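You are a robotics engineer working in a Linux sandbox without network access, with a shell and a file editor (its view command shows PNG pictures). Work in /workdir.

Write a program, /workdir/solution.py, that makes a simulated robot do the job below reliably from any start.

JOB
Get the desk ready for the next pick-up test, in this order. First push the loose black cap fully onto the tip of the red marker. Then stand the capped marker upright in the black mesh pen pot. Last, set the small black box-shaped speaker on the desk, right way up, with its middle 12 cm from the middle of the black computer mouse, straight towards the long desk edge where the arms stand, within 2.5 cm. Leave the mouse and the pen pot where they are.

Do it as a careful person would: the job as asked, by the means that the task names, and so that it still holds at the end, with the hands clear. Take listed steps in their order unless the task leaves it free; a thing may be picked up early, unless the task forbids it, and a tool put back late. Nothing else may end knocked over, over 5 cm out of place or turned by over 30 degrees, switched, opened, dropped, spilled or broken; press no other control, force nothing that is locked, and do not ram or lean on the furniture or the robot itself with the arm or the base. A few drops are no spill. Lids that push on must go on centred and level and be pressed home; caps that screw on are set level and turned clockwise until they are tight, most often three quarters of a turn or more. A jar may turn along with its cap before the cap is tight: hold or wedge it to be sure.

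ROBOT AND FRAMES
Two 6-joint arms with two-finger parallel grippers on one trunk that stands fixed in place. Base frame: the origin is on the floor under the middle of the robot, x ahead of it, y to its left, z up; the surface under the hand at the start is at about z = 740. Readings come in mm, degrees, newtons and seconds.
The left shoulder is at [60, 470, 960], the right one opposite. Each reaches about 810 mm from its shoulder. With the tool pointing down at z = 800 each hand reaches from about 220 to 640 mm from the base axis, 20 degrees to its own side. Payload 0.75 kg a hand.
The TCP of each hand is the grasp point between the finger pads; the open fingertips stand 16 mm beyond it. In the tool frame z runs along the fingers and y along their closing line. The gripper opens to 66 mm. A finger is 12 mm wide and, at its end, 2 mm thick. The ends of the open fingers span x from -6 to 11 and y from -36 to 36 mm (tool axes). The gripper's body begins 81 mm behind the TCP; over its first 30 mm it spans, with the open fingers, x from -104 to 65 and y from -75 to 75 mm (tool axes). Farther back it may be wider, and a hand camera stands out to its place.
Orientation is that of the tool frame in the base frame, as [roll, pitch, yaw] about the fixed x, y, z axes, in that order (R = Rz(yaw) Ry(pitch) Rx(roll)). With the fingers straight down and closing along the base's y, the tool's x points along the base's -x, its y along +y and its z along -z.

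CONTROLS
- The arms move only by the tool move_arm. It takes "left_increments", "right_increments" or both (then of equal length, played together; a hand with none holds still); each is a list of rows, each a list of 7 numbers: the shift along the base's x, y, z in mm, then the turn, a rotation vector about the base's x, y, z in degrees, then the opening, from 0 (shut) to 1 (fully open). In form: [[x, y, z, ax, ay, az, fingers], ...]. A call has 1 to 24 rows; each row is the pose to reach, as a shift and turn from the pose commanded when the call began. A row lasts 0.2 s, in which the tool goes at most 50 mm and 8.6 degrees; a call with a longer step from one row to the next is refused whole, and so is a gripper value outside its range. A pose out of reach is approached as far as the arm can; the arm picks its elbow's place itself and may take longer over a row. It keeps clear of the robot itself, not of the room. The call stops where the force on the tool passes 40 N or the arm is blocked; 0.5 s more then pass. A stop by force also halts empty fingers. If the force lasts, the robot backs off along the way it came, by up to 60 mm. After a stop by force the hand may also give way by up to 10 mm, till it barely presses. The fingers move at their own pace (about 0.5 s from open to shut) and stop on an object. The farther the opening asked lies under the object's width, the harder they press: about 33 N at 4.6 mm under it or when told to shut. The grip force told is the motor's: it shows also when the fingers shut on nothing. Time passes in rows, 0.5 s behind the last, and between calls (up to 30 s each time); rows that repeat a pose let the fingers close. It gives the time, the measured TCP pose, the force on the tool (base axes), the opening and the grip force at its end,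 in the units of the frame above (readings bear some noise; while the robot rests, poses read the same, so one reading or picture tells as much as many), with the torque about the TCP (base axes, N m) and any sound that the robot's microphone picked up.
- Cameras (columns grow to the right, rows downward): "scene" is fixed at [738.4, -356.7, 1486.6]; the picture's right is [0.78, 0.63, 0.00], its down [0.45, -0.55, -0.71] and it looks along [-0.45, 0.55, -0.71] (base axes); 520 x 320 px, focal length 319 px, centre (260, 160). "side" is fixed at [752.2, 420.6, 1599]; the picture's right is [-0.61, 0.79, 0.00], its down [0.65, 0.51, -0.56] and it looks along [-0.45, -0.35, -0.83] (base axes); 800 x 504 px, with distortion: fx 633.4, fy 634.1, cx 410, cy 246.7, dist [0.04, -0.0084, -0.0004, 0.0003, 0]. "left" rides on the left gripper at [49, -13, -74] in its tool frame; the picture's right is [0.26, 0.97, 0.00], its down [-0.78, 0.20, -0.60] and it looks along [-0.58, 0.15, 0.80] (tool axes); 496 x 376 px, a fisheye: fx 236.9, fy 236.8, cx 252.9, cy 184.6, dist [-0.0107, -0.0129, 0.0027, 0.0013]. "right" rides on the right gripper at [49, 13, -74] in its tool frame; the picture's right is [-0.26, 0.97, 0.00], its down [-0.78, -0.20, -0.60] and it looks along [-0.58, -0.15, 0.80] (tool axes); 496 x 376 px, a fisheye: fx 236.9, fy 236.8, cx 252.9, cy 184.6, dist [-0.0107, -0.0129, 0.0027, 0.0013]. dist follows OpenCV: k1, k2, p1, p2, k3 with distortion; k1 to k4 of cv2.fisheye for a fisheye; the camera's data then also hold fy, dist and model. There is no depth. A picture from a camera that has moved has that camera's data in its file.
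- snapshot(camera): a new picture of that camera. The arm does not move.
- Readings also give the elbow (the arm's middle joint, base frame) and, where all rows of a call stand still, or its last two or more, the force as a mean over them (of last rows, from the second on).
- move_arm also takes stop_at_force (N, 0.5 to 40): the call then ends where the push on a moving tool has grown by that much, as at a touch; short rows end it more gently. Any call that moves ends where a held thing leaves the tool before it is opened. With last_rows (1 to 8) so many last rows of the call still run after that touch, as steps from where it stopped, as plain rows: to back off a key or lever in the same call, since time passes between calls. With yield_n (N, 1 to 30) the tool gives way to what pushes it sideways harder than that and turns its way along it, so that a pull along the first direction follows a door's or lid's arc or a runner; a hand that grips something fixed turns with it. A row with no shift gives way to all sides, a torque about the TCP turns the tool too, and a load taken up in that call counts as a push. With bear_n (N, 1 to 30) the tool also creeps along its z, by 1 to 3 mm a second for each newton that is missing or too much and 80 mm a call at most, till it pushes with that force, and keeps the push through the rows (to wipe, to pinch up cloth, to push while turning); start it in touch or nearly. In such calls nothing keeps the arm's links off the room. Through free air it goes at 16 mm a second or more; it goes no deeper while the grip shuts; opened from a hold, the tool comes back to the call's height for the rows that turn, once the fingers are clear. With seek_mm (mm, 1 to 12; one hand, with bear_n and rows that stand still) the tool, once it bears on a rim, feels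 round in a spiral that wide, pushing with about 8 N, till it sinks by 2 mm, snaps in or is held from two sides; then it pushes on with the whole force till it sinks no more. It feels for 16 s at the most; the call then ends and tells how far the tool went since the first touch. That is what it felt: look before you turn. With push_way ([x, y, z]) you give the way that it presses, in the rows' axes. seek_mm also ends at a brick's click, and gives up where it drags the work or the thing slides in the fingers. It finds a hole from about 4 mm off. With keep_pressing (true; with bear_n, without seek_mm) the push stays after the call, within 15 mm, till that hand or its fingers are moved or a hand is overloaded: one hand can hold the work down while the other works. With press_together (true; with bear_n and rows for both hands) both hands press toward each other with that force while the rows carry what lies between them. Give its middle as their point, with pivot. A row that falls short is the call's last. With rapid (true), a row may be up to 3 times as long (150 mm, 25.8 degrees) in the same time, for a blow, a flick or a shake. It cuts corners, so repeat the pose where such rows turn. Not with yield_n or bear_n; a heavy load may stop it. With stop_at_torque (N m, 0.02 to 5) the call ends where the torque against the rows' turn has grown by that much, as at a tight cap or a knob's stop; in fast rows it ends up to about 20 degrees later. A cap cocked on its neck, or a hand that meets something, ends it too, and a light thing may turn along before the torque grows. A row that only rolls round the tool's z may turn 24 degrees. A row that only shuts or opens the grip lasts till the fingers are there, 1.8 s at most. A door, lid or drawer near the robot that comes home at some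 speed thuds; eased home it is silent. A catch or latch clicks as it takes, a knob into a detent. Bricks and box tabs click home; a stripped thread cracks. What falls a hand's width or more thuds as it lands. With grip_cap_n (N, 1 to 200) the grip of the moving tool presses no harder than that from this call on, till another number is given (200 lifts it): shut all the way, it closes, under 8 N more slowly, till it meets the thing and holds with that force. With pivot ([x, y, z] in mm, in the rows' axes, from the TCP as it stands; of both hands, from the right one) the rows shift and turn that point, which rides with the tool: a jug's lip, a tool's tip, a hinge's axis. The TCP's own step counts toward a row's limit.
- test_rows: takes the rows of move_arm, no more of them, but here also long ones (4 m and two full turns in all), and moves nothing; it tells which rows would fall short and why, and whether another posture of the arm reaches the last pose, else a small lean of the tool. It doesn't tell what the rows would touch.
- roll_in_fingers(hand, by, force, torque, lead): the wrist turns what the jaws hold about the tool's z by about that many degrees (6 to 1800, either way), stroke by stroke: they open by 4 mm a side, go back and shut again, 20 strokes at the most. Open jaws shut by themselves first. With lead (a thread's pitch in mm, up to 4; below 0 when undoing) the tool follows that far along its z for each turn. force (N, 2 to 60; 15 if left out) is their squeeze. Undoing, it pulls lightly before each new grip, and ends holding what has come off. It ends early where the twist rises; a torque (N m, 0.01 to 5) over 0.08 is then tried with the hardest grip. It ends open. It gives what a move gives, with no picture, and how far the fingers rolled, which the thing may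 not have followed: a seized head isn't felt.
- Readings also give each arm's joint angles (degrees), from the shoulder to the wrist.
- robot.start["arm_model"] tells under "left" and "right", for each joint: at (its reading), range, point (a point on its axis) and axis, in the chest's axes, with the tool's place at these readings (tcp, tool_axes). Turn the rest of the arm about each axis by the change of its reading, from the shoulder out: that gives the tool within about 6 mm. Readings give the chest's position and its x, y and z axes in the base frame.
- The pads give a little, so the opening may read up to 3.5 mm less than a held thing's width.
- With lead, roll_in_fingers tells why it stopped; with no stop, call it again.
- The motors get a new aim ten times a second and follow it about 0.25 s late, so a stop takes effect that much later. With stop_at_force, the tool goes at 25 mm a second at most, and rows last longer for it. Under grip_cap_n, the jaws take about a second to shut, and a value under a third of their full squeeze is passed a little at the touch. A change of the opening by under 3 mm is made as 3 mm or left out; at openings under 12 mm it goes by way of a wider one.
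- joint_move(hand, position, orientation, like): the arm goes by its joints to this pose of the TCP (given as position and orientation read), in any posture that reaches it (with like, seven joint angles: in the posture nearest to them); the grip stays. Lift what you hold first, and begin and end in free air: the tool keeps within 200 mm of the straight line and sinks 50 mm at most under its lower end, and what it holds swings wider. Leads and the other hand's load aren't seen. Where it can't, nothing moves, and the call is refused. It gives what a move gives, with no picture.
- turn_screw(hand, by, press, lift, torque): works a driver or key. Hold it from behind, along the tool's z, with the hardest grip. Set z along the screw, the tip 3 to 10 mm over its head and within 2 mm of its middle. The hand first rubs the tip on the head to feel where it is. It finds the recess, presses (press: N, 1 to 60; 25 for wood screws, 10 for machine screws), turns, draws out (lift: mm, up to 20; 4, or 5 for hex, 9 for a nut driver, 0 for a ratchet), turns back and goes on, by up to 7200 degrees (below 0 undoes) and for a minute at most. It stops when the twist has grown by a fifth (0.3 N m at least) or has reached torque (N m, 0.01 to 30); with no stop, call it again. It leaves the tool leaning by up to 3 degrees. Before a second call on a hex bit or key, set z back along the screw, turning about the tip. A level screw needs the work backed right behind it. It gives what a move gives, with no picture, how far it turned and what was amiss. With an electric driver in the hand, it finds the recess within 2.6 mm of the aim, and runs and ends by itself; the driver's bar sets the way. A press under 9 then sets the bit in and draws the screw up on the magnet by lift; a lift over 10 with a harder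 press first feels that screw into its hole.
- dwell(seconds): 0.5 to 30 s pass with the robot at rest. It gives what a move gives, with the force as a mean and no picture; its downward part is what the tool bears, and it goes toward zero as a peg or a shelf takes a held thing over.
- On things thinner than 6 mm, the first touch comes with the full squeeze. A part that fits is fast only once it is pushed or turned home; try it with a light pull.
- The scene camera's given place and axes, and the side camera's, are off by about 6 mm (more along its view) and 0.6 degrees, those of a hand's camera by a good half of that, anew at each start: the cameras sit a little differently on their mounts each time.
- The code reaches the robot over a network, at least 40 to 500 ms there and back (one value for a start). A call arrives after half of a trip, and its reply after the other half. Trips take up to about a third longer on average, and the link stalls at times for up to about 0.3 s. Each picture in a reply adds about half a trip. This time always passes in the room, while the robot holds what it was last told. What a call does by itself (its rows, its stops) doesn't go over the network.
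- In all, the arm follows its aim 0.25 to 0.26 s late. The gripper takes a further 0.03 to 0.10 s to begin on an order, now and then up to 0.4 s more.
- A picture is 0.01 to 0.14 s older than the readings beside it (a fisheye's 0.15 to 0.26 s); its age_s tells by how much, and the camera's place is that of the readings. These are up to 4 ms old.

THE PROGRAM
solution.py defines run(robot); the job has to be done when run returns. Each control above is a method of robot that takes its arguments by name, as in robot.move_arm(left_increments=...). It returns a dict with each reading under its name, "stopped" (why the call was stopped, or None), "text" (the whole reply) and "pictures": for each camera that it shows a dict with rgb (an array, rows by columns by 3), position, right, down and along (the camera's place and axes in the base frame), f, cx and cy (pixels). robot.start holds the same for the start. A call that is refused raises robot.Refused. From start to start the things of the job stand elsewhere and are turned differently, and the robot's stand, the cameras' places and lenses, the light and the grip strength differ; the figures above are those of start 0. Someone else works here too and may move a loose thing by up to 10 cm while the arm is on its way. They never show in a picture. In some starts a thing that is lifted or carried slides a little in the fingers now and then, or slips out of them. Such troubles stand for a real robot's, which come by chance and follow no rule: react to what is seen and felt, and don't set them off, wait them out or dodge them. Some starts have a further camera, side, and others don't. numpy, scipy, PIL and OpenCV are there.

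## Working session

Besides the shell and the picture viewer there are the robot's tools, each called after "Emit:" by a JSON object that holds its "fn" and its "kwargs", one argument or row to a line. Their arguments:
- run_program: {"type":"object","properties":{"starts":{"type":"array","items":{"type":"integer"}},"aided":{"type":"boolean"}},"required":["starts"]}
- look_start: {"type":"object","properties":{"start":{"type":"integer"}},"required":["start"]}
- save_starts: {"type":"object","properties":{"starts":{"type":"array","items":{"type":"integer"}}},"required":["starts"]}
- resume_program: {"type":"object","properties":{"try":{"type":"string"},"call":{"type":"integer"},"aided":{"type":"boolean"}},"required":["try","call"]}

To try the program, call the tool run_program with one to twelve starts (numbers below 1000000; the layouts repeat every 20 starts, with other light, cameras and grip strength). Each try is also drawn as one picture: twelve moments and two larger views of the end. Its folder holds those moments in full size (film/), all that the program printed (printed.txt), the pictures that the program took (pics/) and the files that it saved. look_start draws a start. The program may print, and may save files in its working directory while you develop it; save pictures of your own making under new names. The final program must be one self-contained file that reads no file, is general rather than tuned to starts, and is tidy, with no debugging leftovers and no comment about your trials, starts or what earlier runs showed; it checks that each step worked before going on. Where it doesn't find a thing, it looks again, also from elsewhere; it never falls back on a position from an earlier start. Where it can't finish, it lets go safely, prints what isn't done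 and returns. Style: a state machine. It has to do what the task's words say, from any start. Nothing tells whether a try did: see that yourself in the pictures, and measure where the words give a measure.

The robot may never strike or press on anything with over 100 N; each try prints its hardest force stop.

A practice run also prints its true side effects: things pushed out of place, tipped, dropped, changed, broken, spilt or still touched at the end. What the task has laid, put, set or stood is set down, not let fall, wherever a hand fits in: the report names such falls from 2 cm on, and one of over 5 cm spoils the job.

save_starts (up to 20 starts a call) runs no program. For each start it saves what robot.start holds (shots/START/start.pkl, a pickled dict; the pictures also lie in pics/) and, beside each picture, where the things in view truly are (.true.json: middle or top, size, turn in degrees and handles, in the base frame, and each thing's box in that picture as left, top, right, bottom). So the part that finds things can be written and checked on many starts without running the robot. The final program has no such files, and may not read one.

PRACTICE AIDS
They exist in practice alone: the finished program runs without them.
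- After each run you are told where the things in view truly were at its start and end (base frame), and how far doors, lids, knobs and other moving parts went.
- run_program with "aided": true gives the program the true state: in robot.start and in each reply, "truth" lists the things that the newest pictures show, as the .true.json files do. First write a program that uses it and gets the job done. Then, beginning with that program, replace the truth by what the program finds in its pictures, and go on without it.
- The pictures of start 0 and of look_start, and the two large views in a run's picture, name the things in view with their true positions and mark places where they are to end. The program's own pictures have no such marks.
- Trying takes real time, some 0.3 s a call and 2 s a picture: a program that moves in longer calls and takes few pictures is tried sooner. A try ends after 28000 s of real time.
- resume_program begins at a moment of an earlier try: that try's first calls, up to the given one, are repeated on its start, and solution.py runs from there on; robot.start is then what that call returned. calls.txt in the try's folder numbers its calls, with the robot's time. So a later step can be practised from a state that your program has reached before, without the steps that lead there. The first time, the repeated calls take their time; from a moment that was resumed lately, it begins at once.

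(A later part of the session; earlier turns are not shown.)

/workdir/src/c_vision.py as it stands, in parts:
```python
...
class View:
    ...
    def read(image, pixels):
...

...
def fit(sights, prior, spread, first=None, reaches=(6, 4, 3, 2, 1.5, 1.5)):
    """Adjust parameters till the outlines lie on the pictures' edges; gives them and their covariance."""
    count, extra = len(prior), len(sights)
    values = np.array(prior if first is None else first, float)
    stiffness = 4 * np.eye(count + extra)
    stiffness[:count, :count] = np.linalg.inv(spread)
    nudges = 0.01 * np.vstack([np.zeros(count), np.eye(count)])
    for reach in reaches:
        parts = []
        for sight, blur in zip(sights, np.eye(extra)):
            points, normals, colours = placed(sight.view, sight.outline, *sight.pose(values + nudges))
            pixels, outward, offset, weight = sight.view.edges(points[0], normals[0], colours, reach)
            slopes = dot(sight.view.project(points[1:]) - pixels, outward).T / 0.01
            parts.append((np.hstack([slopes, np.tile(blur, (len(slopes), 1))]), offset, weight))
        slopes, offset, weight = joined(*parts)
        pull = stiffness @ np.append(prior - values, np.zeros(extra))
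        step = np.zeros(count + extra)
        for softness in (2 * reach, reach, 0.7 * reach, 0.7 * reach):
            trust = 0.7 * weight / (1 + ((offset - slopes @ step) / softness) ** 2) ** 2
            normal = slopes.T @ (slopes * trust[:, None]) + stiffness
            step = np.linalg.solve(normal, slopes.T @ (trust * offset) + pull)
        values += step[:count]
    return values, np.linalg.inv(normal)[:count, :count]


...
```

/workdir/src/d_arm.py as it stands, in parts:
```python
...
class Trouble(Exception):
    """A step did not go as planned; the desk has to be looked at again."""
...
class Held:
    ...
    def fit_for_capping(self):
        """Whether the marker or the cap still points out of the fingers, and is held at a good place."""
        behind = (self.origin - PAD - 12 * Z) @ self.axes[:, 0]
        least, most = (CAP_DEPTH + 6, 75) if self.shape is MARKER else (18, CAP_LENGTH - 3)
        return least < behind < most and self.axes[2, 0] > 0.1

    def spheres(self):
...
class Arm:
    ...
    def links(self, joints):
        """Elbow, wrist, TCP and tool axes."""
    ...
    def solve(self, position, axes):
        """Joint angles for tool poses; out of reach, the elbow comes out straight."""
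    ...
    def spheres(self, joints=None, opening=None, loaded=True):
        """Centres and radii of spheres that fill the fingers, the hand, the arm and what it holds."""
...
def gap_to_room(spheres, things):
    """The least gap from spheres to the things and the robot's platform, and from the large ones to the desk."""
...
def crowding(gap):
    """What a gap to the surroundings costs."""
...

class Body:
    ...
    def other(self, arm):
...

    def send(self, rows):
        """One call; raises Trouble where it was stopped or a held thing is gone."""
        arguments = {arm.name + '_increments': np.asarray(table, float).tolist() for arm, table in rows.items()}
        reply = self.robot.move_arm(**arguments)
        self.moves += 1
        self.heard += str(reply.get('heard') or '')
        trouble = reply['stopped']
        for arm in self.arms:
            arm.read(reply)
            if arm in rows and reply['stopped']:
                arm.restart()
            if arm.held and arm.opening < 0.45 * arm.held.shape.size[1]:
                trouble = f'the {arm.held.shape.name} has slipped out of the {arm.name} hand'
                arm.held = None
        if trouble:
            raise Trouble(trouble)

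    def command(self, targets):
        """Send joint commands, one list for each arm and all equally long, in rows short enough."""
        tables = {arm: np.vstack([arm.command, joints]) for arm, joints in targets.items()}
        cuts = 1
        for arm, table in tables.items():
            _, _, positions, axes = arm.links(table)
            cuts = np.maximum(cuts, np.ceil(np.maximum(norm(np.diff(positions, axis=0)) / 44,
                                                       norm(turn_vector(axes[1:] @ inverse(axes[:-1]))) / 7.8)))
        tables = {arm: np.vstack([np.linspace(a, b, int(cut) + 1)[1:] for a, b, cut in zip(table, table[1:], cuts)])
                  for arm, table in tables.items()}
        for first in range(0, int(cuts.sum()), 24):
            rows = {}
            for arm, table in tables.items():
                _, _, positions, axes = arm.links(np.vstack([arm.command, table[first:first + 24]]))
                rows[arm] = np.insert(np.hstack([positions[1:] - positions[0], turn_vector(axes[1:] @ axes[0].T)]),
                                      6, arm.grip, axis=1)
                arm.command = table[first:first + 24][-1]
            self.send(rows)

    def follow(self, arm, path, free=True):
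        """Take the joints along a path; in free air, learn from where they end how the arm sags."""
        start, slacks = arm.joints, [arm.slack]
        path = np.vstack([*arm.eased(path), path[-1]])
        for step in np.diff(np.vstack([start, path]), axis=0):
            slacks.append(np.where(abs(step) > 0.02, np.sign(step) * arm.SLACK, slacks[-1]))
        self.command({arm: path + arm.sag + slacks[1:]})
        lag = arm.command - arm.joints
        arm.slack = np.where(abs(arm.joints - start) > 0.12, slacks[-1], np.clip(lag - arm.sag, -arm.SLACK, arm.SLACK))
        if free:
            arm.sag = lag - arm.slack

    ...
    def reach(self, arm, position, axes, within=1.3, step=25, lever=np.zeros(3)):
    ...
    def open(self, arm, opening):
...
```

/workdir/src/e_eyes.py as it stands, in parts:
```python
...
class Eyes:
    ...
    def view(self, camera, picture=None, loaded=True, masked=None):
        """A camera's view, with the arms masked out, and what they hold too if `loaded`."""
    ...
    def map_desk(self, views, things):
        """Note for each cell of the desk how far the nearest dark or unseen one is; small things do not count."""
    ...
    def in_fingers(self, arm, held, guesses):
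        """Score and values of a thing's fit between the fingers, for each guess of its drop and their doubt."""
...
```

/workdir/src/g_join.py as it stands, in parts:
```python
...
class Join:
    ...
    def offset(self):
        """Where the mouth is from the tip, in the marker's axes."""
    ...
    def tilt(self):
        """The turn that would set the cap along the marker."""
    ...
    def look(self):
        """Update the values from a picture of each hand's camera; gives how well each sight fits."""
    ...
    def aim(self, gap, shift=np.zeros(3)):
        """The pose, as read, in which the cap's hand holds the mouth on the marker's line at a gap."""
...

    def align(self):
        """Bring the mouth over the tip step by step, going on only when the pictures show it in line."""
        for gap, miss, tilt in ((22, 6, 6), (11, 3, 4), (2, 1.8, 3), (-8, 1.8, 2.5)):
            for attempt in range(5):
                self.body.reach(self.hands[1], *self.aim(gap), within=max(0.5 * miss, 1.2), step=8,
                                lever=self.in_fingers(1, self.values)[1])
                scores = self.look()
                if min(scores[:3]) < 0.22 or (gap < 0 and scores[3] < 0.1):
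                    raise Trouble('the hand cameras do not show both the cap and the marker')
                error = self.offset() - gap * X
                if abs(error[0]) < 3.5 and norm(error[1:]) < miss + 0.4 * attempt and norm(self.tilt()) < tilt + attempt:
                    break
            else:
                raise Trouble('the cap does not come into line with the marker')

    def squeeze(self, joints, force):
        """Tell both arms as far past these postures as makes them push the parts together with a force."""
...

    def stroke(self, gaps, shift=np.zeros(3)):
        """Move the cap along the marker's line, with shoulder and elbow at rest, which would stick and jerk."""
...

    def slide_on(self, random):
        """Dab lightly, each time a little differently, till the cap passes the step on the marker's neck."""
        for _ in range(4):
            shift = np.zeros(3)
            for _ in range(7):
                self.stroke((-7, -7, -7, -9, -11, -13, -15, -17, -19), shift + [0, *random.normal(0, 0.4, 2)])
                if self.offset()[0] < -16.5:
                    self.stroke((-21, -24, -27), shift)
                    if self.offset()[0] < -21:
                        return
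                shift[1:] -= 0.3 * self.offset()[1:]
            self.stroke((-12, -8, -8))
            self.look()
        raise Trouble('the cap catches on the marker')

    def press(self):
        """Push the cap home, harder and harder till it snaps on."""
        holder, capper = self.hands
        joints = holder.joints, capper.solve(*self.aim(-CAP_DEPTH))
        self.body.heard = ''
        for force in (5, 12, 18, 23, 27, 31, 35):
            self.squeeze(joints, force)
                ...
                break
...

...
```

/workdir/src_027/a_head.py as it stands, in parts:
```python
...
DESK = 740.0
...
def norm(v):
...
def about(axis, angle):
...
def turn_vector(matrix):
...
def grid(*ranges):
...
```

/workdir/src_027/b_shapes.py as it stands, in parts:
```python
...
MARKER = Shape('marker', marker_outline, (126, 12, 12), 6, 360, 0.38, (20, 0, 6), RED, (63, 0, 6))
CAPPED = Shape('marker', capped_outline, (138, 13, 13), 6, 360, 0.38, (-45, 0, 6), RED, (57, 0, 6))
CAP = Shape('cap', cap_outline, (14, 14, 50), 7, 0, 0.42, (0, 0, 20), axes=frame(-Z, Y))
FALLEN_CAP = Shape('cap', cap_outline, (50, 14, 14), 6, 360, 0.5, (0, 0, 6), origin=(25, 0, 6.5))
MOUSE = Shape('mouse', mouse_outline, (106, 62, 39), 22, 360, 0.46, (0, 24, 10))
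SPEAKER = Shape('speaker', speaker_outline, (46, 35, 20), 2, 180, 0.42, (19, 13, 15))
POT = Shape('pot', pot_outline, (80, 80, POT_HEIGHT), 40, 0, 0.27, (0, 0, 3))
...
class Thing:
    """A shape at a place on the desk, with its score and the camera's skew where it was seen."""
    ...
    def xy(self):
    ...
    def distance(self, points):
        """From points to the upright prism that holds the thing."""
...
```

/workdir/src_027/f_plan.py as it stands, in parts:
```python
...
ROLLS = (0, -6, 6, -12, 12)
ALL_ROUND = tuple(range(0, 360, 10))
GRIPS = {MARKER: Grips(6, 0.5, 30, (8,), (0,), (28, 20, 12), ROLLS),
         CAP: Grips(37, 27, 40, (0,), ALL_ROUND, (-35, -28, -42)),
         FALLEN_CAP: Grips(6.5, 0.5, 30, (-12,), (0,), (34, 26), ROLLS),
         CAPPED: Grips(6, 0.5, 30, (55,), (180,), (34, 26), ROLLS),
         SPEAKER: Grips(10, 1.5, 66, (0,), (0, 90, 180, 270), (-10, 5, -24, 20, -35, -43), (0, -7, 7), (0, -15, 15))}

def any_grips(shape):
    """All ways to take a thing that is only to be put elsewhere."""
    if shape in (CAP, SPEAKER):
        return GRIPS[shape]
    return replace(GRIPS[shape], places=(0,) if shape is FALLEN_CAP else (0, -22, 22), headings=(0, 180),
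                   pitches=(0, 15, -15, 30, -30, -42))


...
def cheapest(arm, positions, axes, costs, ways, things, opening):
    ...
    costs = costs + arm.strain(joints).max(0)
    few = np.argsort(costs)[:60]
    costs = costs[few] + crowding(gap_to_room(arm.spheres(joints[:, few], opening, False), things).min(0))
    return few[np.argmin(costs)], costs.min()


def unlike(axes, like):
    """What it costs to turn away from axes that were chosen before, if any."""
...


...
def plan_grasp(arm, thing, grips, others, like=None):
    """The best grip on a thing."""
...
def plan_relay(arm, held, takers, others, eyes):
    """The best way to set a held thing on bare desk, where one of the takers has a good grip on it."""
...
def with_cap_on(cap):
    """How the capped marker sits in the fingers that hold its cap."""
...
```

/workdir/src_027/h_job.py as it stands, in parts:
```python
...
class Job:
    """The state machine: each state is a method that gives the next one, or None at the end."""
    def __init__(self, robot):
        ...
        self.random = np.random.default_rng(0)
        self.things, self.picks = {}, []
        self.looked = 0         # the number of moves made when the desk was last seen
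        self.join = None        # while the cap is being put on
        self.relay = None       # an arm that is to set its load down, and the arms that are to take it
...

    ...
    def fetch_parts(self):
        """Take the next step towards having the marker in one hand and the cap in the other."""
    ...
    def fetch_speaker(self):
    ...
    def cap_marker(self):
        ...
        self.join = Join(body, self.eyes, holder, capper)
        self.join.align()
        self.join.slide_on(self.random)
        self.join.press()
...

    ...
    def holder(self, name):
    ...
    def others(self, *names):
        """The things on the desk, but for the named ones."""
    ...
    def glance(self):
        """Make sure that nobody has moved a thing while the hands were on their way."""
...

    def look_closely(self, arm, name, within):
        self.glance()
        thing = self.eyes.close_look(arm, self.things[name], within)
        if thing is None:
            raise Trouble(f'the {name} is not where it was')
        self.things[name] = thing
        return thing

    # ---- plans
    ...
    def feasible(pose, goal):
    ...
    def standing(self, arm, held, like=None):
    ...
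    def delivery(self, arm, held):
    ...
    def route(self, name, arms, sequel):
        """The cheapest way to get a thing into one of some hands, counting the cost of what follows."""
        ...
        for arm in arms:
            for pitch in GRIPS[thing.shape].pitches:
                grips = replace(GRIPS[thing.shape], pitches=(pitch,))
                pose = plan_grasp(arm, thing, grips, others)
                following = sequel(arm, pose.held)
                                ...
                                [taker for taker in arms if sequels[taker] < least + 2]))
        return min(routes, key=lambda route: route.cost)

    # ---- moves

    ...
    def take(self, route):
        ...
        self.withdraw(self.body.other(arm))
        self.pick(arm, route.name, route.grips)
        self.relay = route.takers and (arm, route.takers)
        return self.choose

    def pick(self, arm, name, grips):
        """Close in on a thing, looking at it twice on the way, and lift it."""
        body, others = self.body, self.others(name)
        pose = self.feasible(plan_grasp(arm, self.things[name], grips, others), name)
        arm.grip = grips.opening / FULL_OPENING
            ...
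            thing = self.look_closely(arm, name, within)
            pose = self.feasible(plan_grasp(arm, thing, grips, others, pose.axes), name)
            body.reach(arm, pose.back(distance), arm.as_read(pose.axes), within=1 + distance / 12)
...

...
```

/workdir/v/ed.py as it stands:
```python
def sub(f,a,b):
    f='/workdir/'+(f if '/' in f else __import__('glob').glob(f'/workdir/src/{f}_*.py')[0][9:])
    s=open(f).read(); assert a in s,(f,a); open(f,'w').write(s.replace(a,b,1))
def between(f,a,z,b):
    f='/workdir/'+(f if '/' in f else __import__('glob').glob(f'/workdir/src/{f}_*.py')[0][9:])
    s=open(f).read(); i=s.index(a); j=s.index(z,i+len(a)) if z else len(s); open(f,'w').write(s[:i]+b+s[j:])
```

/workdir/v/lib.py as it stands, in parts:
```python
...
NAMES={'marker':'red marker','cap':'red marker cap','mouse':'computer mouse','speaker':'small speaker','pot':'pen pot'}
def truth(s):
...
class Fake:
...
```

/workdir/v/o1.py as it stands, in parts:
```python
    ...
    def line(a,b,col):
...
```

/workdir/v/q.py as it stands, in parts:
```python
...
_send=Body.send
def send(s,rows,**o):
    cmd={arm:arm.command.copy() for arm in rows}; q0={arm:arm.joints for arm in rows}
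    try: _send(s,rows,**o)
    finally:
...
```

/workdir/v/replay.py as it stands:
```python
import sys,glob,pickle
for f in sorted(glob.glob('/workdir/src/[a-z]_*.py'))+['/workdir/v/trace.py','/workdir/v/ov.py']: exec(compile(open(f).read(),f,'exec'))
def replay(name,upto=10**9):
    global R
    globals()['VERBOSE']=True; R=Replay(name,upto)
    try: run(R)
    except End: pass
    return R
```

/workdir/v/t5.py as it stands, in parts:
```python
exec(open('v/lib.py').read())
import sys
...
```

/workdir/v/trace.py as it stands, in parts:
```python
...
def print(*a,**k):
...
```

```bash
cd /workdir; python3 - <<'E'
exec(open('v/ed.py').read())
between('f','''    few = np.argsort(costs)[:60]
    costs = costs[few] + crowding''','def unlike','''    best = 0, np.inf
    for few in np.array_split(np.argsort(costs), len(costs) // 40 + 1):
        if costs[few[0]] >= best[1]:
            break
        gaps = gap_to_room(arm.spheres(joints[:, few], opening, False), things).min(0)
        totals = costs[few] + crowding(gaps) + (np.maximum(14 - gaps, 0) / 2) ** 2
        best = min(best, (few[np.argmin(totals)], totals.min()), key=lambda pair: pair[1])
    return best


''')
sub('f',"places=(0,) if shape is FALLEN_CAP else (0, -22, 22), headings=(0, 180),\n                   pitches=(0, 15, -15, 30, -30, -42))",
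 "places=places, headings=(0, 180), pitches=(0, 15, -15, 30, -30, -42))")
sub('f',"        return GRIPS[shape]\n","        return GRIPS[shape]\n    places = {MARKER: (0, 22, -22, -46), CAPPED: (0, 26, -26, 52, -52), FALLEN_CAP: (0, 14, -14)}[shape]\n")
E
cat v/lib.py | head -30
cat > v/t7.py <<'E'
# offline planner with a random move of one thing
exec(open('v/lib.py').read())
import sys
MODEL={'marker':MARKER,'cap':CAP,'mouse':MOUSE,'speaker':SPEAKER,'pot':POT}
def rs(r): return f'{r.name[:3]} {r.arm.name[0]} {r.cost:.0f} p{r.grips.pitches[0] if len(r.grips.pitches)==1 else "*"}{"->"+"".join(t.name[0] for t in r.takers) if r.takers else ""}'
def rim(t):
    a=np.array(t.shape.size[:2])/2; g=grid(np.linspace(-a[0],a[0],15),np.linspace(-a[1],a[1],15),[0])@about(Z,t.heading).T+t.base+3*Z
    return g[t.distance(g)<=0.5]
def one(seed):
    rng=np.random.default_rng(seed); s=seed%20
    r=Fake(s); r.Refused=ValueError; j=Job(r); T=truth(s); t0=time.time()
    j.things={n:Thing(sh,np.r_[T[NAMES[n]]['centre'][:2],DESK],(T[NAMES[n]]['yaw']+(0 if n=='speaker' else 90)) if sh.period else 0) for n,sh in MODEL.items()}
    j.eyes.map_desk([j.eyes.view(c,r.start['pictures'][c]) for c in j.eyes.cameras],j.things)
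    n=rng.choice(['marker','pot','cap','speaker','marker','pot'])
    while True:
        t=replace(j.things[n],base=j.things[n].base+rng.uniform(60,100)*about(Z,rng.uniform(0,360))[:,0])
        g=min(o.distance(rim(t)).min() for o in j.others(n))
        if g>12: break
    j.things[n]=t
    log=[f'{n} {t.xy.round()} g{g:.0f}']; worst=[99,0]
    def note(arm,p,others,op):
        if not np.isfinite(p.cost): raise Trouble('INF')
        g=gap_to_room(arm.spheres(arm.solve(p.position,p.axes),op,False),others); worst[0]=min(worst[0],g); worst[1]=max(worst[1],p.cost); log.append(f'g{g:.0f}')
    def take(route):
        arm=route.arm; log.append(rs(route))
        if not np.isfinite(route.cost): raise Trouble('INF')
        if arm.held: raise Trouble('ASIDE')
        p=plan_grasp(arm,j.things[route.name],route.grips,j.others(route.name)); note(arm,p,j.others(route.name),route.grips.opening); arm.held=p.held; del j.things[route.name]
        arm.position,arm.axes=p.position,p.axes
        if route.takers:
            p=plan_relay(arm,arm.held,route.takers,j.others(),j.eyes); shape=p.held.shape; note(arm,p,j.others(),30)
            axes = p.axes @ p.held.axes @ shape.axes.T; base = p.position + p.axes @ p.held.origin - axes @ shape.origin
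            j.things[route.name]=Thing(shape,base,np.degrees(np.arctan2(axes[1, 0], axes[0, 0]))); arm.held=None; j.picks.append(route.name)
    j.take=take
    try:
        while not(j.holder('marker') and j.holder('cap')) and len(log)<19: j.fetch_parts()
        M,C=j.holder('marker'),j.holder('cap')
        note(C,j.standing(C,with_cap_on(C.held)),j.others('pot'),40)
        M.held=C.held=None; j.capped=j.stood=True
        while not j.holder('speaker') and len(log)<29: j.fetch_speaker()
        a=j.holder('speaker'); note(a,j.delivery(a,a.held),j.others(),66)
    except Trouble as e: log.append(str(e)); worst[0]=-1
    return worst,f'{seed} '+' | '.join(log)+' %.0fs'%(time.time()-t0)
from multiprocessing import Pool
a=list(map(int,sys.argv[1:]))
out=Pool().map(one,range(*a) if len(a)==2 else a)
for w,l in out:
    if w[0]<13 or w[1]>9 or len(a)!=2: print(l)
print(len(out),np.percentile([w[0] for w,_ in out],[2,5,10,25,50]))
E
nproc; export OMP_NUM_THREADS=1; time python3 v/t7.py 0 160
```

```text
import sys,time,pickle,json,glob
for f in sorted(glob.glob('/workdir/src/[a-y]_*.py')): exec(compile(open(f).read(),f,'exec'))
exec(open('/workdir/v/ov.py').read())
np.set_printoptions(precision=1,suppress=True,linewidth=200)
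NAMES={'marker':'red marker','cap':'red marker cap','mouse':'computer mouse','speaker':'small speaker','pot':'pen pot'}
def truth(s):
    th={}
    for c in('scene','side'):
        for t in json.load(open(f'/workdir/shots/{s}/pics/000_{c}.true.json'))['things']: th[t['name']]=t
    return th
class Fake:
    def __init__(s,k): s.start=pickle.load(open(f'/workdir/shots/{k}/start.pkl','rb'))
2
2 pot [357. 121.] g25 | mar l 16 p*->r | g11 | g16 | mar r 0 p20 | g36 | cap l 0 p-35 | g24 | g96 | spe l 2 p-24 | g54 | g22 0s
9 cap [ 443. -113.] g50 | mar r 0 p28 | g23 | cap l 2 p-42 | g51 | g34 | spe r 26 p-43 | g6 | g24 0s
10 marker [ 445. -110.] g27 | mar r 5 p12 | g15 | cap l 2 p-42 | g45 | g81 | spe r 9 p-43 | g24 | g12 0s
13 pot [514. 213.] g117 | mar r 4 p28 | g44 | cap l 1 p-35 | g47 | g156 | spe l inf p-10 | INF 0s
22 marker [471.  86.] g27 | mar l 18 p*->r | g14 | g46 | mar r 1 p28 | g35 | cap l 1 p-28 | g23 | g146 | spe l 2 p-24 | g54 | g22 0s
24 cap [482.  -4.] g41 | mar l 14 p*->r | g12 | g22 | mar r 0 p28 | g44 | cap l 0 p-35 | g35 | g72 | spe l 2 p-35 | g38 | g38 0s
29 pot [187.  30.] g142 | mar l 2 p28 | g45 | cap r 3 p-28 | g40 | g13 | spe r 26 p-43 | g6 | g24 0s
30 marker [ 430. -132.] g21 | mar r 20 p*->l | g10 | g5 | mar l 2 p12 | g43 | cap r 1 p-35 | g47 | g71 | spe r 9 p-43 | g24 | g12 0s
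33 pot [521. 135.] g39 | cap r 10 p*->l | g21 | g51 | mar r 7 p28 | g13 | cap l 0 p-35 | g53 | g131 | spe l inf p-10 | INF 1s
38 pot [331.  59.] g66 | mar r 10 p*->l | g15 | g18 | mar l 4 p28 | g24 | cap r 3 p-28 | g13 | g34 | spe l 7 p-35 | g38 | g27 0s
43 speaker [706. 107.] g192 | mar r 0 p28 | g44 | cap l 1 p-35 | g63 | g69 | spe l inf p-10 | INF 0s
45 pot [382.   9.] g13 | mar r 15 p*->l | g16 | g29 | mar l 4 p28 | g24 | cap r 1 p-35 | g41 | g106 | spe r 9 p-35 | g16 | g18 0s
49 marker [ 366. -121.] g79 | mar r 1 p20 | g35 | cap l 2 p-42 | g25 | g34 | spe r 26 p-43 | g6 | g24 0s
50 marker [324. -78.] g75 | mar r 8 p*->l | g25 | g25 | mar l 1 p28 | g33 | cap r 1 p-35 | g47 | g71 | spe r 9 p-43 | g24 | g12 0s
53 marker [540. 110.] g33 | mar l 16 p*->r | g13 | g65 | mar r 0 p20 | g49 | cap l 1 p-35 | g31 | g165 | spe l 9 p-43 | g25 | g24 0s
62 cap [517. -58.] g12 | mar l 2 p28 | g22 | cap r 8 p-35 | g12 | g94 | spe l 2 p-24 | g54 | g22 0s
64 speaker [584. 194.] g111 | mar l 10 p*->r | g30 | g51 | mar r 0 p20 | g29 | cap l 1 p-35 | g47 | g72 | spe l 2 p-35 | g38 | g38 0s
69 marker [ 467. -111.] g28 | mar r 0 p28 | g23 | cap l 2 p-42 | g25 | g34 | spe r 26 p-43 | g6 | g24 0s
70 speaker [532.  85.] g123 | mar r 2 p12 | g20 | cap l 2 p-42 | g49 | g81 | spe l 8 p*->r | g54 | g13 | spe r 1 p-10 | g23 | g31 0s
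78 marker [317. -61.] g51 | mar r 8 p*->l | g20 | g21 | mar l 1 p28 | g28 | cap r 3 p-28 | g13 | g71 | spe l 6 p-35 | g38 | g20 0s
84 speaker [523. 256.] g175 | mar l 10 p*->r | g30 | g51 | mar r 0 p20 | g29 | cap l 1 p-35 | g47 | g72 | spe l 2 p-35 | g38 | g38 0s
89 pot [256. -50.] g54 | mar r 8 p*->l | g27 | g33 | mar l 1 p28 | g33 | cap r 0 p-35 | g36 | g45 | spe r 26 p-43 | g6 | g24 0s
113 pot [493. 232.] g136 | mar r 4 p28 | g44 | cap l 1 p-35 | g53 | g165 | spe l inf p-10 | INF 0s
118 cap [483.  26.] g31 | mar r 12 p*->r | g15 | g33 | mar r 0 p28 | g44 | cap l 19 p-35 | g8 | g119 | spe l 6 p-35 | g38 | g20 0s
130 marker [ 415. -126.] g26 | mar r 10 p*->l | g15 | g8 | mar r 1 p20 | g27 | cap l 2 p-42 | g45 | g81 | spe r 9 p-43 | g24 | g12 0s
138 speaker [547.  46.] g77 | mar r 12 p*->l | g15 | g17 | mar l 0 p28 | g44 | cap r 3 p-28 | g13 | g71 | spe l 11 p-24 | g13 | g24 0s
148 marker [457. -82.] g30 | mar r 6 p28 | g12 | cap l 2 p-42 | g51 | g58 | spe l 4 p-43 | g24 | g24 0s
149 pot [280. 109.] g132 | mar l 2 p28 | g45 | cap r 1 p-35 | g36 | g50 | spe r 26 p-43 | g6 | g24 0s
152 marker [480. -28.] g29 | mar r 4 p28 | g12 | cap l 3 p-42 | g32 | g68 | spe l 5 p-43 | g24 | g24 0s
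153 marker [526. 103.] g34 | mar l 24 p*->r | g8 | g26 | mar r 0 p28 | g44 | cap l 1 p-35 | g31 | g165 | spe l 9 p-43 | g25 | g24 0s
160 [ 0.   5.9 11.8 15.2 20.9]
real	0m20.605s
user	0m38.007s
sys	0m0.582s
```

```bash
cd /workdir; cat > v/moves.py <<'E'
import pickle,glob,numpy as np
for d in sorted(glob.glob('/workdir/runs/*')):
    try: log=pickle.load(open(d+'/log.pkl','rb'))
    except Exception: continue
    last={}; out=[]; pos=None
    for i,(n,k,r) in enumerate(log):
        if 'left_position' in r: pos=[np.array(r[h+'_position']) for h in('left','right')]; op=[r[h+'_opening'] for h in('left','right')]
        for t in r.get('truth') or []:
            if 'centre' not in t: continue
            c=np.array(t['centre']); p=last.get(t['name'])
            if p is not None and np.linalg.norm(c-p[0])>35 and abs(c[2]-p[0][2])<1.5 and c[2]<795 and min(np.linalg.norm(c-q) for q in pos)>45 and i-p[1]<12: out.append(f"{t['name']}@{i} {p[0][:2].round()}->{c[:2].round()}")
            last[t['name']]=c,i
    print(d[14:],len(log),out[:3])
E
python3 v/moves.py | cut -c1-200; python3 - <<'E'
import json
for s in range(20):
    th={}
    for c in('scene','side'):
        for t in json.load(open(f'/workdir/shots/{s}/pics/000_{c}.true.json'))['things']: th[t['name']]=t
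    print(s,[(n[:3],[round(x) for x in th[n]['centre'][:2]],round(th[n].get('yaw',0))) for n in('small speaker','computer mouse','pen pot')])
E
```

```text
0 [('sma', [591, 209], 121), ('com', [556, -44], -89), ('pen', [360, 299], -23)]
1 [('sma', [646, 113], 170), ('com', [505, -84], -89), ('pen', [437, 79], 167)]
2 [('sma', [608, 171], 144), ('com', [468, -105], -89), ('pen', [408, 158], -68)]
3 [('sma', [645, 99], -97), ('com', [637, -137], -89), ('pen', [324, 212], 33)]
4 [('sma', [510, 162], 103), ('com', [677, 41], -89), ('pen', [325, 84], 171)]
5 [('sma', [578, 1], -27), ('com', [640, -104], -89), ('pen', [375, 90], -26)]
6 [('sma', [495, 214], 103), ('com', [641, -59], -89), ('pen', [291, 280], -48)]
7 [('sma', [521, 143], 22), ('com', [452, -123], -89), ('pen', [355, 294], 42)]
8 [('sma', [600, 151], 114), ('com', [503, -149], -89), ('pen', [333, 244], 53)]
9 [('sma', [570, -69], -155), ('com', [617, -145], -89), ('pen', [267, 40], 10)]
10 [('sma', [571, 5], -35), ('com', [429, -190], -89), ('pen', [330, 43], -43)]
11 [('sma', [463, 53], -14), ('com', [423, -187], -89), ('pen', [310, 211], -20)]
12 [('sma', [554, 105], -147), ('com', [604, -85], -89), ('pen', [320, 239], 173)]
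13 [('sma', [674, 130], -29), ('com', [665, -48], -89), ('pen', [452, 180], -35)]
14 [('sma', [490, 101], -113), ('com', [476, -202], -89), ('pen', [297, 88], -51)]
15 [('sma', [452, 123], 170), ('com', [553, -145], -89), ('pen', [328, 128], 178)]
16 [('sma', [451, 61], 46), ('com', [679, -36], -89), ('pen', [398, 265], 84)]
17 [('sma', [640, 74], -74), ('com', [615, -205], -89), ('pen', [284, 133], -39)]
18 [('sma', [632, 80], 54), ('com', [467, -124], -89), ('pen', [405, 29], -83)]
19 [('sma', [483, 158], -125), ('com', [561, -104], -89), ('pen', [392, 183], -180)]Traceback (most recent call last):
  File "/workdir/v/moves.py", line 6, in <module>
    for i,(n,k,r) in enumerate(log):
          ^^^^^^^
ValueError: not enough values to unpack (expected 3, got 2)
```

```bash
cd /workdir; sed -i 's/    last={}; out/    if len(log[0])!=3: continue\n    last={}; out/' v/moves.py; python3 v/moves.py | cut -c1-200 | awk '{ if ($3!="[]") print; else n++ } END {print n" without"}'
```

```text
013_start17 293 ['red marker@5 [413. -50.]->[474. -28.]']
014_start17 198 ['red marker@5 [413. -50.]->[474. -28.]']
015_start17 219 ['red marker@5 [413. -50.]->[474. -28.]']
016_start17 219 ['red marker@5 [413. -50.]->[474. -28.]']
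017_start1 171 ['pen pot@4 [437.  79.]->[375. 108.]', 'pen pot@88 [376. 112.]->[353.  85.]']
018_start2 244 ['red marker@12 [413.  50.]->[341.  85.]']
018_start8 361 ['red marker@12 [463.   0.]->[560.  17.]']
027_start14 323 ['red marker@12 [413. -50.]->[355. -40.]']
029_start5 392 ['red marker@12 [413. -50.]->[374.   0.]']
28 without
```

```bash
cd /workdir; grep -v stroke runs/029_start10/trace.txt | grep -E 'look|!!|==' | cut -c1-200; cat v/jl.py; cat v/ov.py
```

```text
[0 0s] == take marker right 1.9 (12,) []
[26 56s] == take cap left 2.4 (-42,) []
[58 118s] == cap_marker
[83 155s]    look 0.81 0.51 0.52 0.00 off [ 11.4  -0.1 -13.8] t0.3 true d 17 dp [ -5.    1.  -10.1] sk [ 0.3 -0.8 -0.3  0.5 -1.7 -0.4]
[87 159s]    look 0.82 0.51 0.52 0.00 off [21.3 -0.6 -1.6] t0.3 true d 27 dp [ -5.4   0.2 -10. ] sk [ 0.4 -1.  -0.3  0.6 -2.3 -0.4]
[91 163s]    look 0.82 0.46 0.61 0.00 off [ 9.8 -1.  -0.3] t0.6 true d 16 dp [ -5.8  -0.7 -10.9] sk [ 0.3 -1.  -0.   0.6 -2.3 -0.6]
[96 168s]    look 0.82 0.47 0.58 0.00 off [ 0.8 -0.9 -0.2] t0.2 true d 8 dp [ -6.5  -2.1 -10.6] sk [ 0.4 -1.   0.   0.7 -2.6 -0.8]
[100 171s]    look 0.73 0.43 0.50 0.13 off [-6.1  3.4 -0.3] t0.4 true d -1 dp [-5.7  0.1 -9.9] sk [ 0.3 -0.5 -0.5  0.8 -2.8 -0.1]
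[105 176s]    look 0.73 0.39 0.50 0.09 off [-8.1 -1.3 -0.5] t0.4 true d -3 dp [ -6.   -0.3 -10. ] sk [ 0.3 -0.4 -0.6  0.9 -2.9 -0. ]
!! cap_marker: the hand cameras do not show both the cap and the marker
[105 176s] == recover
[106 179s] == survey
[121 204s] == cap_marker
[123 204s] == pass_on
[139 240s] == take marker right 0.0 (28,) []
[161 278s] == cap_marker
[187 323s]    look 0.87 0.74 0.66 0.36 off [ 10.3   8.1 -17.6] t6.1 true d 12 dp [-11.4   1.2  -6.2] sk [ 0.3 -0.2 -1.8  1.2 -0.3 -1. ]
[191 329s]    look 0.83 0.77 0.56 0.00 off [24.1  1.1 -2.9] t1.3 true d 25 dp [-9.5  0.6 -4.7] sk [ 0.8 -1.1 -3.   1.  -2.7 -2. ]
[199 339s]    look 0.85 0.85 0.63 0.00 off [12.2  0.3  2.3] t0.5 true d 13 dp [-8.9  0.5 -5.2] sk [ 0.9 -0.9 -3.3  0.7 -3.1 -2.1]
[204 345s]    look 0.84 0.85 0.57 0.21 off [3.2 1.5 2.3] t0.2 true d 3 dp [-9.3  0.7 -4.3] sk [ 1.3 -0.6 -3.3  0.8 -3.3 -2. ]
[211 353s]    look 0.87 0.84 0.57 0.21 off [1.9 0.6 0.3] t0.9 true d 3 dp [-9.7  0.4 -3.9] sk [ 1.3 -0.6 -3.4  0.9 -3.3 -1.9]
[217 359s]    look 0.80 0.88 0.47 0.32 off [-8.3 -0.7  0.5] t0.6 true d -7 dp [-9.6  0.1 -4.1] sk [ 1.2 -0.7 -3.4  0.9 -3.2 -2. ]
[231 398s]    look 0.77 0.92 0.47 0.33 off [-7.1  0.9 -3.4] t3.5 true d -7 dp [-9.3  0.9 -3.8] sk [ 1.4 -1.  -3.2  0.7 -2.9 -2.3]
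[244 427s]    look 0.77 0.92 0.49 0.29 off [-7.3 -0.3 -0.3] t0.2 true d -6 dp [-9.3  0.8 -3.4] sk [ 1.5 -0.9 -3.1  0.8 -2.8 -2.3]
[253 447s]    look 0.73 0.93 0.46 0.32 off [-8.2  0.7 -1.4] t1.2 true d -7 dp [-9.5  1.3 -3.7] sk [ 1.5 -1.  -3.1  0.7 -2.7 -2.4]
[269 481s]    look 0.74 0.93 0.46 0.29 off [-8.6  1.2 -0.9] t0.6 true d -7 dp [-9.6  1.3 -3.3] sk [ 1.6 -1.  -3.1  0.6 -2.7 -2.5]
[280 507s]    look 0.72 0.91 0.46 0.28 off [-7.4 -1.4 -3.6] t4.5 true d -7 dp [-9.1  2.  -2.9] sk [ 1.7 -1.3 -2.8  0.5 -2.3 -2.8]
[290 524s]    look 0.74 0.89 0.46 0.26 off [-6.9  2.8  1.6] t5.2 true d -7 dp [-9.2  1.9 -2.7] sk [ 1.9 -1.4 -2.9  0.2 -2.2 -2.7]
[306 557s]    look 0.73 0.84 0.45 0.27 off [-7.3  0.7 -3.8] t3.5 true d -7 dp [-10.5   1.2  -3.9] sk [ 1.8 -1.5 -2.8  0.4 -2.2 -2.8]
[316 573s]    look 0.71 0.80 0.49 0.24 off [-7.9 -0.6  0.9] t0.2 true d -7 dp [-10.4   0.6  -3.9] sk [ 1.6 -1.5 -2.7  0.5 -2.3 -3. ]
[328 597s]    look 0.73 0.80 0.49 0.22 off [-7.4 -0.8  0.6] t0.3 true d -6 dp [-10.5   0.1  -3.6] sk [ 1.4 -1.4 -2.5  0.6 -2.3 -3.1]
[337 610s]    look 0.71 0.80 0.47 0.26 off [-9.1  0.2  0.5] t0.7 true d -7 dp [-10.5  -0.5  -3.7] sk [ 1.3 -1.3 -2.4  0.6 -2.4 -3.2]
[350 632s]    look 0.71 0.85 0.46 0.24 off [-8.5 -0.  -0. ] t0.3 true d -6 dp [-10.5  -0.4  -3.5] sk [ 1.2 -1.3 -2.4  0.7 -2.4 -3.2]
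[358 645s]    look 0.71 0.87 0.48 0.21 off [-7.8 -0.  -0.4] t0.3 true d -6 dp [-10.3  -0.5  -3.6] sk [ 1.2 -1.3 -2.4  0.7 -2.5 -3.2]
[366 657s]    look 0.71 0.87 0.48 0.21 off [-7.9 -0.3 -0.2] t0.6 true d -6 dp [-10.4  -0.6  -3.4] sk [ 1.2 -1.2 -2.4  0.7 -2.5 -3.2]
[375 670s]    look 0.71 0.83 0.44 0.25 off [-8.8  0.6 -0.6] t0.5 true d -6 dp [-10.2  -0.4  -3.4] sk [ 1.2 -1.2 -2.4  0.7 -2.5 -3.1]
!! done
# jl.py RUN FROM TO [size]: overlays of join looks
exec(open('v/replay.py').read())
def say(*x): pass
ims=[]; want=[int(x) for x in sys.argv[2:]]; b=max(want)
_s=Join.sights
def sights(s):
    s.last=_s(s); s.before=s.values; return s.last
Join.sights=sights
_l=Join.look
def look(s,*x,**k):
    r=_l(s,*x,**k)
    if R.i in want:
        for k,idx in((0,(0,3)),(1,(1,2))):
            rgb=R.rgb[s.hands[k].name]; v=s.last[idx[0]].view; K=1.6
            im=cv2.resize(np.clip(rgb.astype(float)**0.7*5.3,0,255).astype(np.uint8)[...,::-1],None,fx=K,fy=K,interpolation=cv2.INTER_CUBIC)
            m=cv2.resize(v.open,im.shape[1::-1])<0.5; im[m]=(im[m]*0.7+[60,0,0]).astype(np.uint8)
            for i in idx:
                for vals,col in((s.before,(0,255,255)),(s.values,(0,255,0))):
                    for p in v.project(placed(v,s.last[i].outline,*s.last[i].pose(vals))[0]): cv2.circle(im,tuple(((p+.5)*K-.5).round().astype(int)),1,col,-1)
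            im=im[:400,190:610].copy(); cv2.putText(im,f'{R.i} {s.hands[k].name} {r[idx[0]]:.2f} {r[idx[1]]:.2f}',(3,390),0,0.5,(255,255,255),1); ims.append(im)
    return r
Join.look=look
replay(sys.argv[1],b); sheet(ims[:6],min(len(ims),4) if len(ims)<5 else 3,'v/a.png')
def crop(view,rgb,outl,size=300,pad=1.5):
    pts,nr,col=outl; uv=view.project(pts); c=(uv.min(0)+uv.max(0))/2; h=max((uv.max(0)-uv.min(0)).max()*pad/2,16); k=size/2/h
    M=np.float32([[k,0,size/2-k*c[0]],[0,k,size/2-k*c[1]]])
    im=cv2.warpAffine(np.clip(rgb.astype(float)**0.7*5.3,0,255).astype(np.uint8)[...,::-1],M,(size,size),flags=cv2.INTER_CUBIC)
    for p,o in zip(uv,view.read(view.open,uv)): cv2.circle(im,tuple(((p-c)*k+size/2).round().astype(int)),1,(0,255,0) if o>0.9 else (255,0,255),-1)
    return im
def thing_crop(view,rgb,t,**kw):
    im=crop(view,rgb,placed(view,t.shape.outline,*view.unskew(*t.pose(),t.skew)),**kw); cv2.putText(im,f'{t.shape.name} {t.score:.2f} r{t.rise:.0f}',(3,14),0,0.5,(255,0,0),1); return im
def sheet(ims,cols,name):
    ims=list(ims)+[np.zeros_like(ims[0])]*(-len(ims)%cols)
    cv2.imwrite(name,np.vstack([np.hstack(ims[i:i+cols]) for i in range(0,len(ims),cols)]))
```

```bash
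cd /workdir; git init -q 2>/dev/null; cp src/f_plan.py /tmp/f_new.py; cp src_027/f_plan.py src/f_plan.py; python3 v/jl.py 029_start10 96 105; cp /tmp/f_new.py src/f_plan.py; rm -rf .git
```

```text
cap_marker: the hand cameras do not show both the cap and the marker
```

View /workdir/v/a.png

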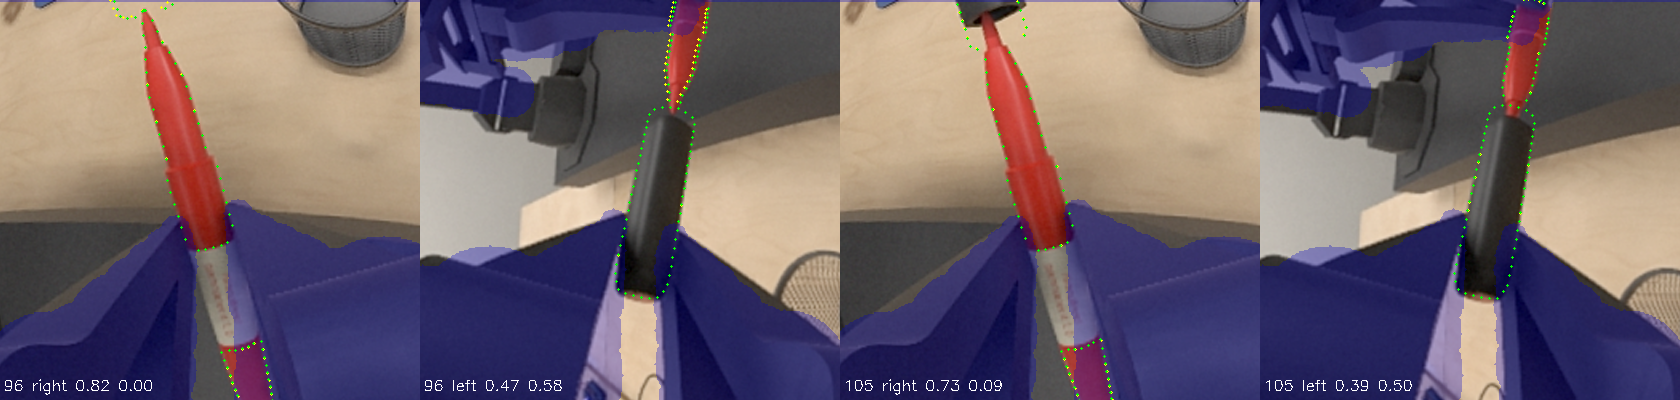

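```bash
cd /workdir; python3 - <<'E'
exec(open('v/ed.py').read())
sub('f',"(8,), (0,), (28, 20, 12), ROLLS)","(8,), (0,), (28, 21), ROLLS)")
sub('f','''def any_grips(shape):''','''def grip_sets(shape):
    """The grips on a shape, in sets that each hold it in the same way."""
    sets = [GRIPS[shape]]
    if shape is SPEAKER:
        sets = [replace(sets[0], headings=(0, 180), opening=54), replace(sets[0], headings=(90, 270))]
    return [replace(grips, pitches=(pitch,)) for grips in sets for pitch in grips.pitches]


def any_grips(shape):''')
between('h','''            for pitch in GRIPS[thing.shape].pitches:''','''                pose = plan_grasp(arm, thing, grips, others)''','''            for grips in grip_sets(thing.shape):
''')
sub('h','''        return min(routes, key=lambda route: route.cost)

    # ---- moves''','''        return min(routes, key=lambda route: route.cost + 4 * self.misses.count((route.arm, route.grips)))

    # ---- moves''')
sub('h','''        self.pick(arm, route.name, route.grips)
''','''        self.misses.append((arm, route.grips))
        self.pick(arm, route.name, route.grips)
        self.misses.pop()
''')
sub('h','''        self.things, self.picks = {}, []
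''','''        self.things, self.picks = {}, []
        self.misses = []        # the arms and grips with which a pick has failed
''')
sub('h','''    def look_closely(self, arm, name, within):
        self.glance()''','''    def look_closely(self, arm, name, within):
        """See where a thing is from a hand; the others are taken to be as far from where they were seen."""
        self.glance()''')
sub('h','''        self.things[name] = thing
        return thing
''','''        shift = np.append(np.clip(thing.xy - self.things[name].xy, -15, 15), 0)
        self.things = {key: replace(other, base=other.base + shift) for key, other in self.things.items()}
        self.things[name] = thing
        return thing
''')
sub('h','''        body, others = self.body, self.others(name)
        pose = self.feasible(plan_grasp(arm, self.things[name], grips, others), name)''','''        body = self.body
        pose = self.feasible(plan_grasp(arm, self.things[name], grips, self.others(name)), name)''')
sub('h',"plan_grasp(arm, thing, grips, others, pose.axes), name)","plan_grasp(arm, thing, grips, self.others(name), pose.axes), name)")
sub('d',"self.axes[2, 0] > 0.1","self.axes[2, 0] > 0.2")
between('g','''    def align(self):''','''    def squeeze''','''    def close_in(self, gap, miss, tilt):
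        """Move the mouth to a gap, and correct it till the pictures show it that well in line."""
        for attempt in range(5):
            self.body.reach(self.hands[1], *self.aim(gap), within=max(0.5 * miss, 1.2), step=8,
                            lever=self.in_fingers(1, self.values)[1])
            scores = self.look()
            if min(scores[:3]) < 0.22 or (gap < 0 and scores[3] < 0.1):
                raise Trouble('the hand cameras do not show both the cap and the marker')
            error = self.offset() - gap * X
            if abs(error[0]) < 3.5 and norm(error[1:]) < miss + 0.4 * attempt and norm(self.tilt()) < tilt + attempt:
                return
        raise Trouble('the cap does not come into line with the marker')

''')
between('g','''    def slide_on(self, random):''','''    def press''','''    def slide_on(self, random):
        """Bring the cap over the tip, and dab lightly here and there till it passes the step on the marker's neck."""
        for stage in ((22, 6, 6), (11, 3, 4), (2, 1.8, 3)):
            self.close_in(*stage)
        for _ in range(5):
            self.close_in(-8, 1.8, 2.5)
            shift = np.zeros(3)
            for attempt in range(6):
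                trial = np.append(0, random.normal(0, 0.4 if attempt else 0, 2))
                self.stroke((-7, -7, -7, -9, -11, -13, -15, -17, -19), shift + trial)
                if self.offset()[0] < -16.5:
                    self.stroke((-21, -24, -27), shift)
                    if self.offset()[0] < -21:
                        return
                if norm(self.tilt()) > 5 or norm(self.offset()[1:]) > 4:
                    break
                shift[1:] -= 0.3 * (self.offset() - trial)[1:]
            self.stroke((-12, -7, -7))
        raise Trouble('the cap catches on the marker')

''')
sub('h',"        self.join.align()\n","")
# command bookkeeping
between('d','''            rows = {}
            for arm, table in tables.items():
                _, _, positions, axes = arm.links(np.vstack([arm.command, table[first''','''    def follow''','''            rows, ends = {}, {}
            for arm, table in tables.items():
                _, _, positions, axes = arm.links(np.vstack([arm.command, table[first:first + 24]]))
                rows[arm] = np.insert(np.hstack([positions[1:] - positions[0], turn_vector(axes[1:] @ axes[0].T)]),
                                      6, arm.grip, axis=1)
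                ends[arm] = table[first:first + 24][-1]
            self.send(rows, ends)

''')
sub('d','''    def send(self, rows):
        """One call; raises Trouble where it was stopped or a held thing is gone."""''','''    def send(self, rows, ends=None):
        """One call, with the joint commands it ends at; raises Trouble where it is stopped or a held thing is gone."""''')
sub('d','''            arm.read(reply)
            if arm in rows and reply['stopped']:''','''            arm.read(reply)
            arm.command = (ends or {}).get(arm, arm.command)
            if arm in rows and reply['stopped']:''')
sub('v/q.py',"def send(s,rows,**o):\n    cmd={arm:arm.command.copy() for arm in rows}","def send(s,rows,ends=None,**o):\n    cmd={arm:(ends or {}).get(arm,arm.command).copy() for arm in rows}")
sub('v/q.py',"_send(s,rows,**o)","_send(s,rows,ends)")
E
export OMP_NUM_THREADS=1; python3 v/t5.py | cut -c1-220
```

```text
0 mar r 4.4 p28  | w2.9 | cap l 0.9 p-35  | meet 2.4 [403.  71. 852.] [ 2. 10. -0.] 0.1s | spe l 1.5 p-24  0s
1 mar l 8.3 p* ->l | [0.9 [320. 210.] -140] | mar l 0.1 p28  | w2.9 | cap r 2.8 p-35  | meet 2.3 [325.  73. 853.] [ 6. -8. -0.] 0.1s | spe l 4.4 p-35  0s
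2 mar r 2.8 p28  | w2.9 | cap l 0.6 p-28  | meet 2.4 [355.  75. 906.] [5. 8. 4.] 0.1s | spe l 2.1 p-24  0s
3 mar r 0.2 p28  | w2.9 | cap l 0.9 p-35  | meet 2.5 [373.  63. 883.] [5. 7. 5.] 0.1s | spe l 11.6 p* ->r | [1.2 [410. -30.] -100] | spe r 0.1 p-10  0s
4 mar l 9.7 p* ->r | [15.0 [320. -90.] -60] | mar r 0.3 p21  | w2.9 | cap l 0.9 p-35  | meet 2.3 [403. -88. 868.] [-10.   1.  -0.] 0.1s | spe l 2.4 p-35  0s
5 mar r 0.3 p28  | w2.9 | cap l 2.5 p-42  | meet 2.5 [400. -90. 862.] [-10.   1.  -1.] 0.1s | spe r 7.7 p-35  0s
6 mar r 1.8 p28  | w2.9 | cap l 0.4 p-35  | meet 2.3 [346.  92. 878.] [6. 7. 4.] 0.1s | spe l 4.5 p-43  0s
7 mar r 0.2 p28  | w2.9 | cap l 0.9 p-35  | meet 2.4 [348.  70. 890.] [5. 8. 4.] 0.1s | spe l 2.4 p-24  0s
8 mar r 1.1 p28  | w2.9 | cap l 2.3 p-42  | meet 2.4 [392.  94. 862.] [ 3. 10. -0.] 0.1s | spe l 4.1 p-43  0s
9 mar r 0.3 p28  | w2.9 | cap l 2.4 p-42  | meet 2.6 [403. -94. 873.] [-10.   1.  -0.] 0.1s | spe r 17.1 p-43  0s
10 mar r 4.4 p21  | w2.9 | cap l 2.4 p-42  | meet 2.6 [270. 124. 958.] [10.  2.  1.] 0.1s | spe r 8.6 p-43  0s
11 mar r 0.2 p28  | w2.9 | cap l 0.9 p-35  | meet 2.6 [356.  91. 903.] [6. 7. 4.] 0.1s | spe r 6.2 p-24  0s
12 mar r 0.2 p28  | w2.9 | cap l 2.5 p-42  | meet 2.7 [265. 119. 970.] [10.  2.  2.] 0.1s | spe l 5.4 p-43  0s
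13 mar r 4.3 p28  | w2.9 | cap l 0.9 p-35  | meet 2.1 [351. -28. 883.] [6. 7. 3.] 0.1s | spe l 9.2 p-43  0s
14 mar l 1.8 p28  | w2.9 | cap r 0.7 p-35  | meet 2.4 [386.  80. 904.] [ 4. -8.  3.] 0.1s | spe r 6.1 p-43  0s
15 mar r 0.7 p28  | w2.9 | cap l 0.9 p-35  | meet 2.5 [268. 106. 957.] [9. 3. 3.] 0.1s | spe l 7.1 p-43  0s
16 mar r 4.4 p21  | w2.9 | cap l 2.3 p-42  | meet 2.3 [413. -78. 880.] [-10.   1.   0.] 0.1s | spe r 3.1 p-35  0s
17 mar r 0.2 p28  | w2.9 | cap l 2.5 p-42  | meet 2.7 [406. -90. 868.] [-10.   2.  -0.] 0.1s | spe l 12.8 p* ->r | [1.4 [410. -60.] -20] | spe r 0.1 p-10  0s
18 mar r 11.5 p* ->l | [6.1 [320. 210.] 80] | mar l 0.0 p28  | w2.9 | cap r 2.8 p-28  | meet 2.4 [432.   2. 934.] [ 5. -8.  4.] 0.1s | spe l 5.9 p-35  0s
19 mar r 1.1 p28  | w2.9 | cap l 2.2 p-42  | meet 2.4 [340. -56. 903.] [7. 7. 0.] 0.1s | spe l 9.9 p-43  0s
```

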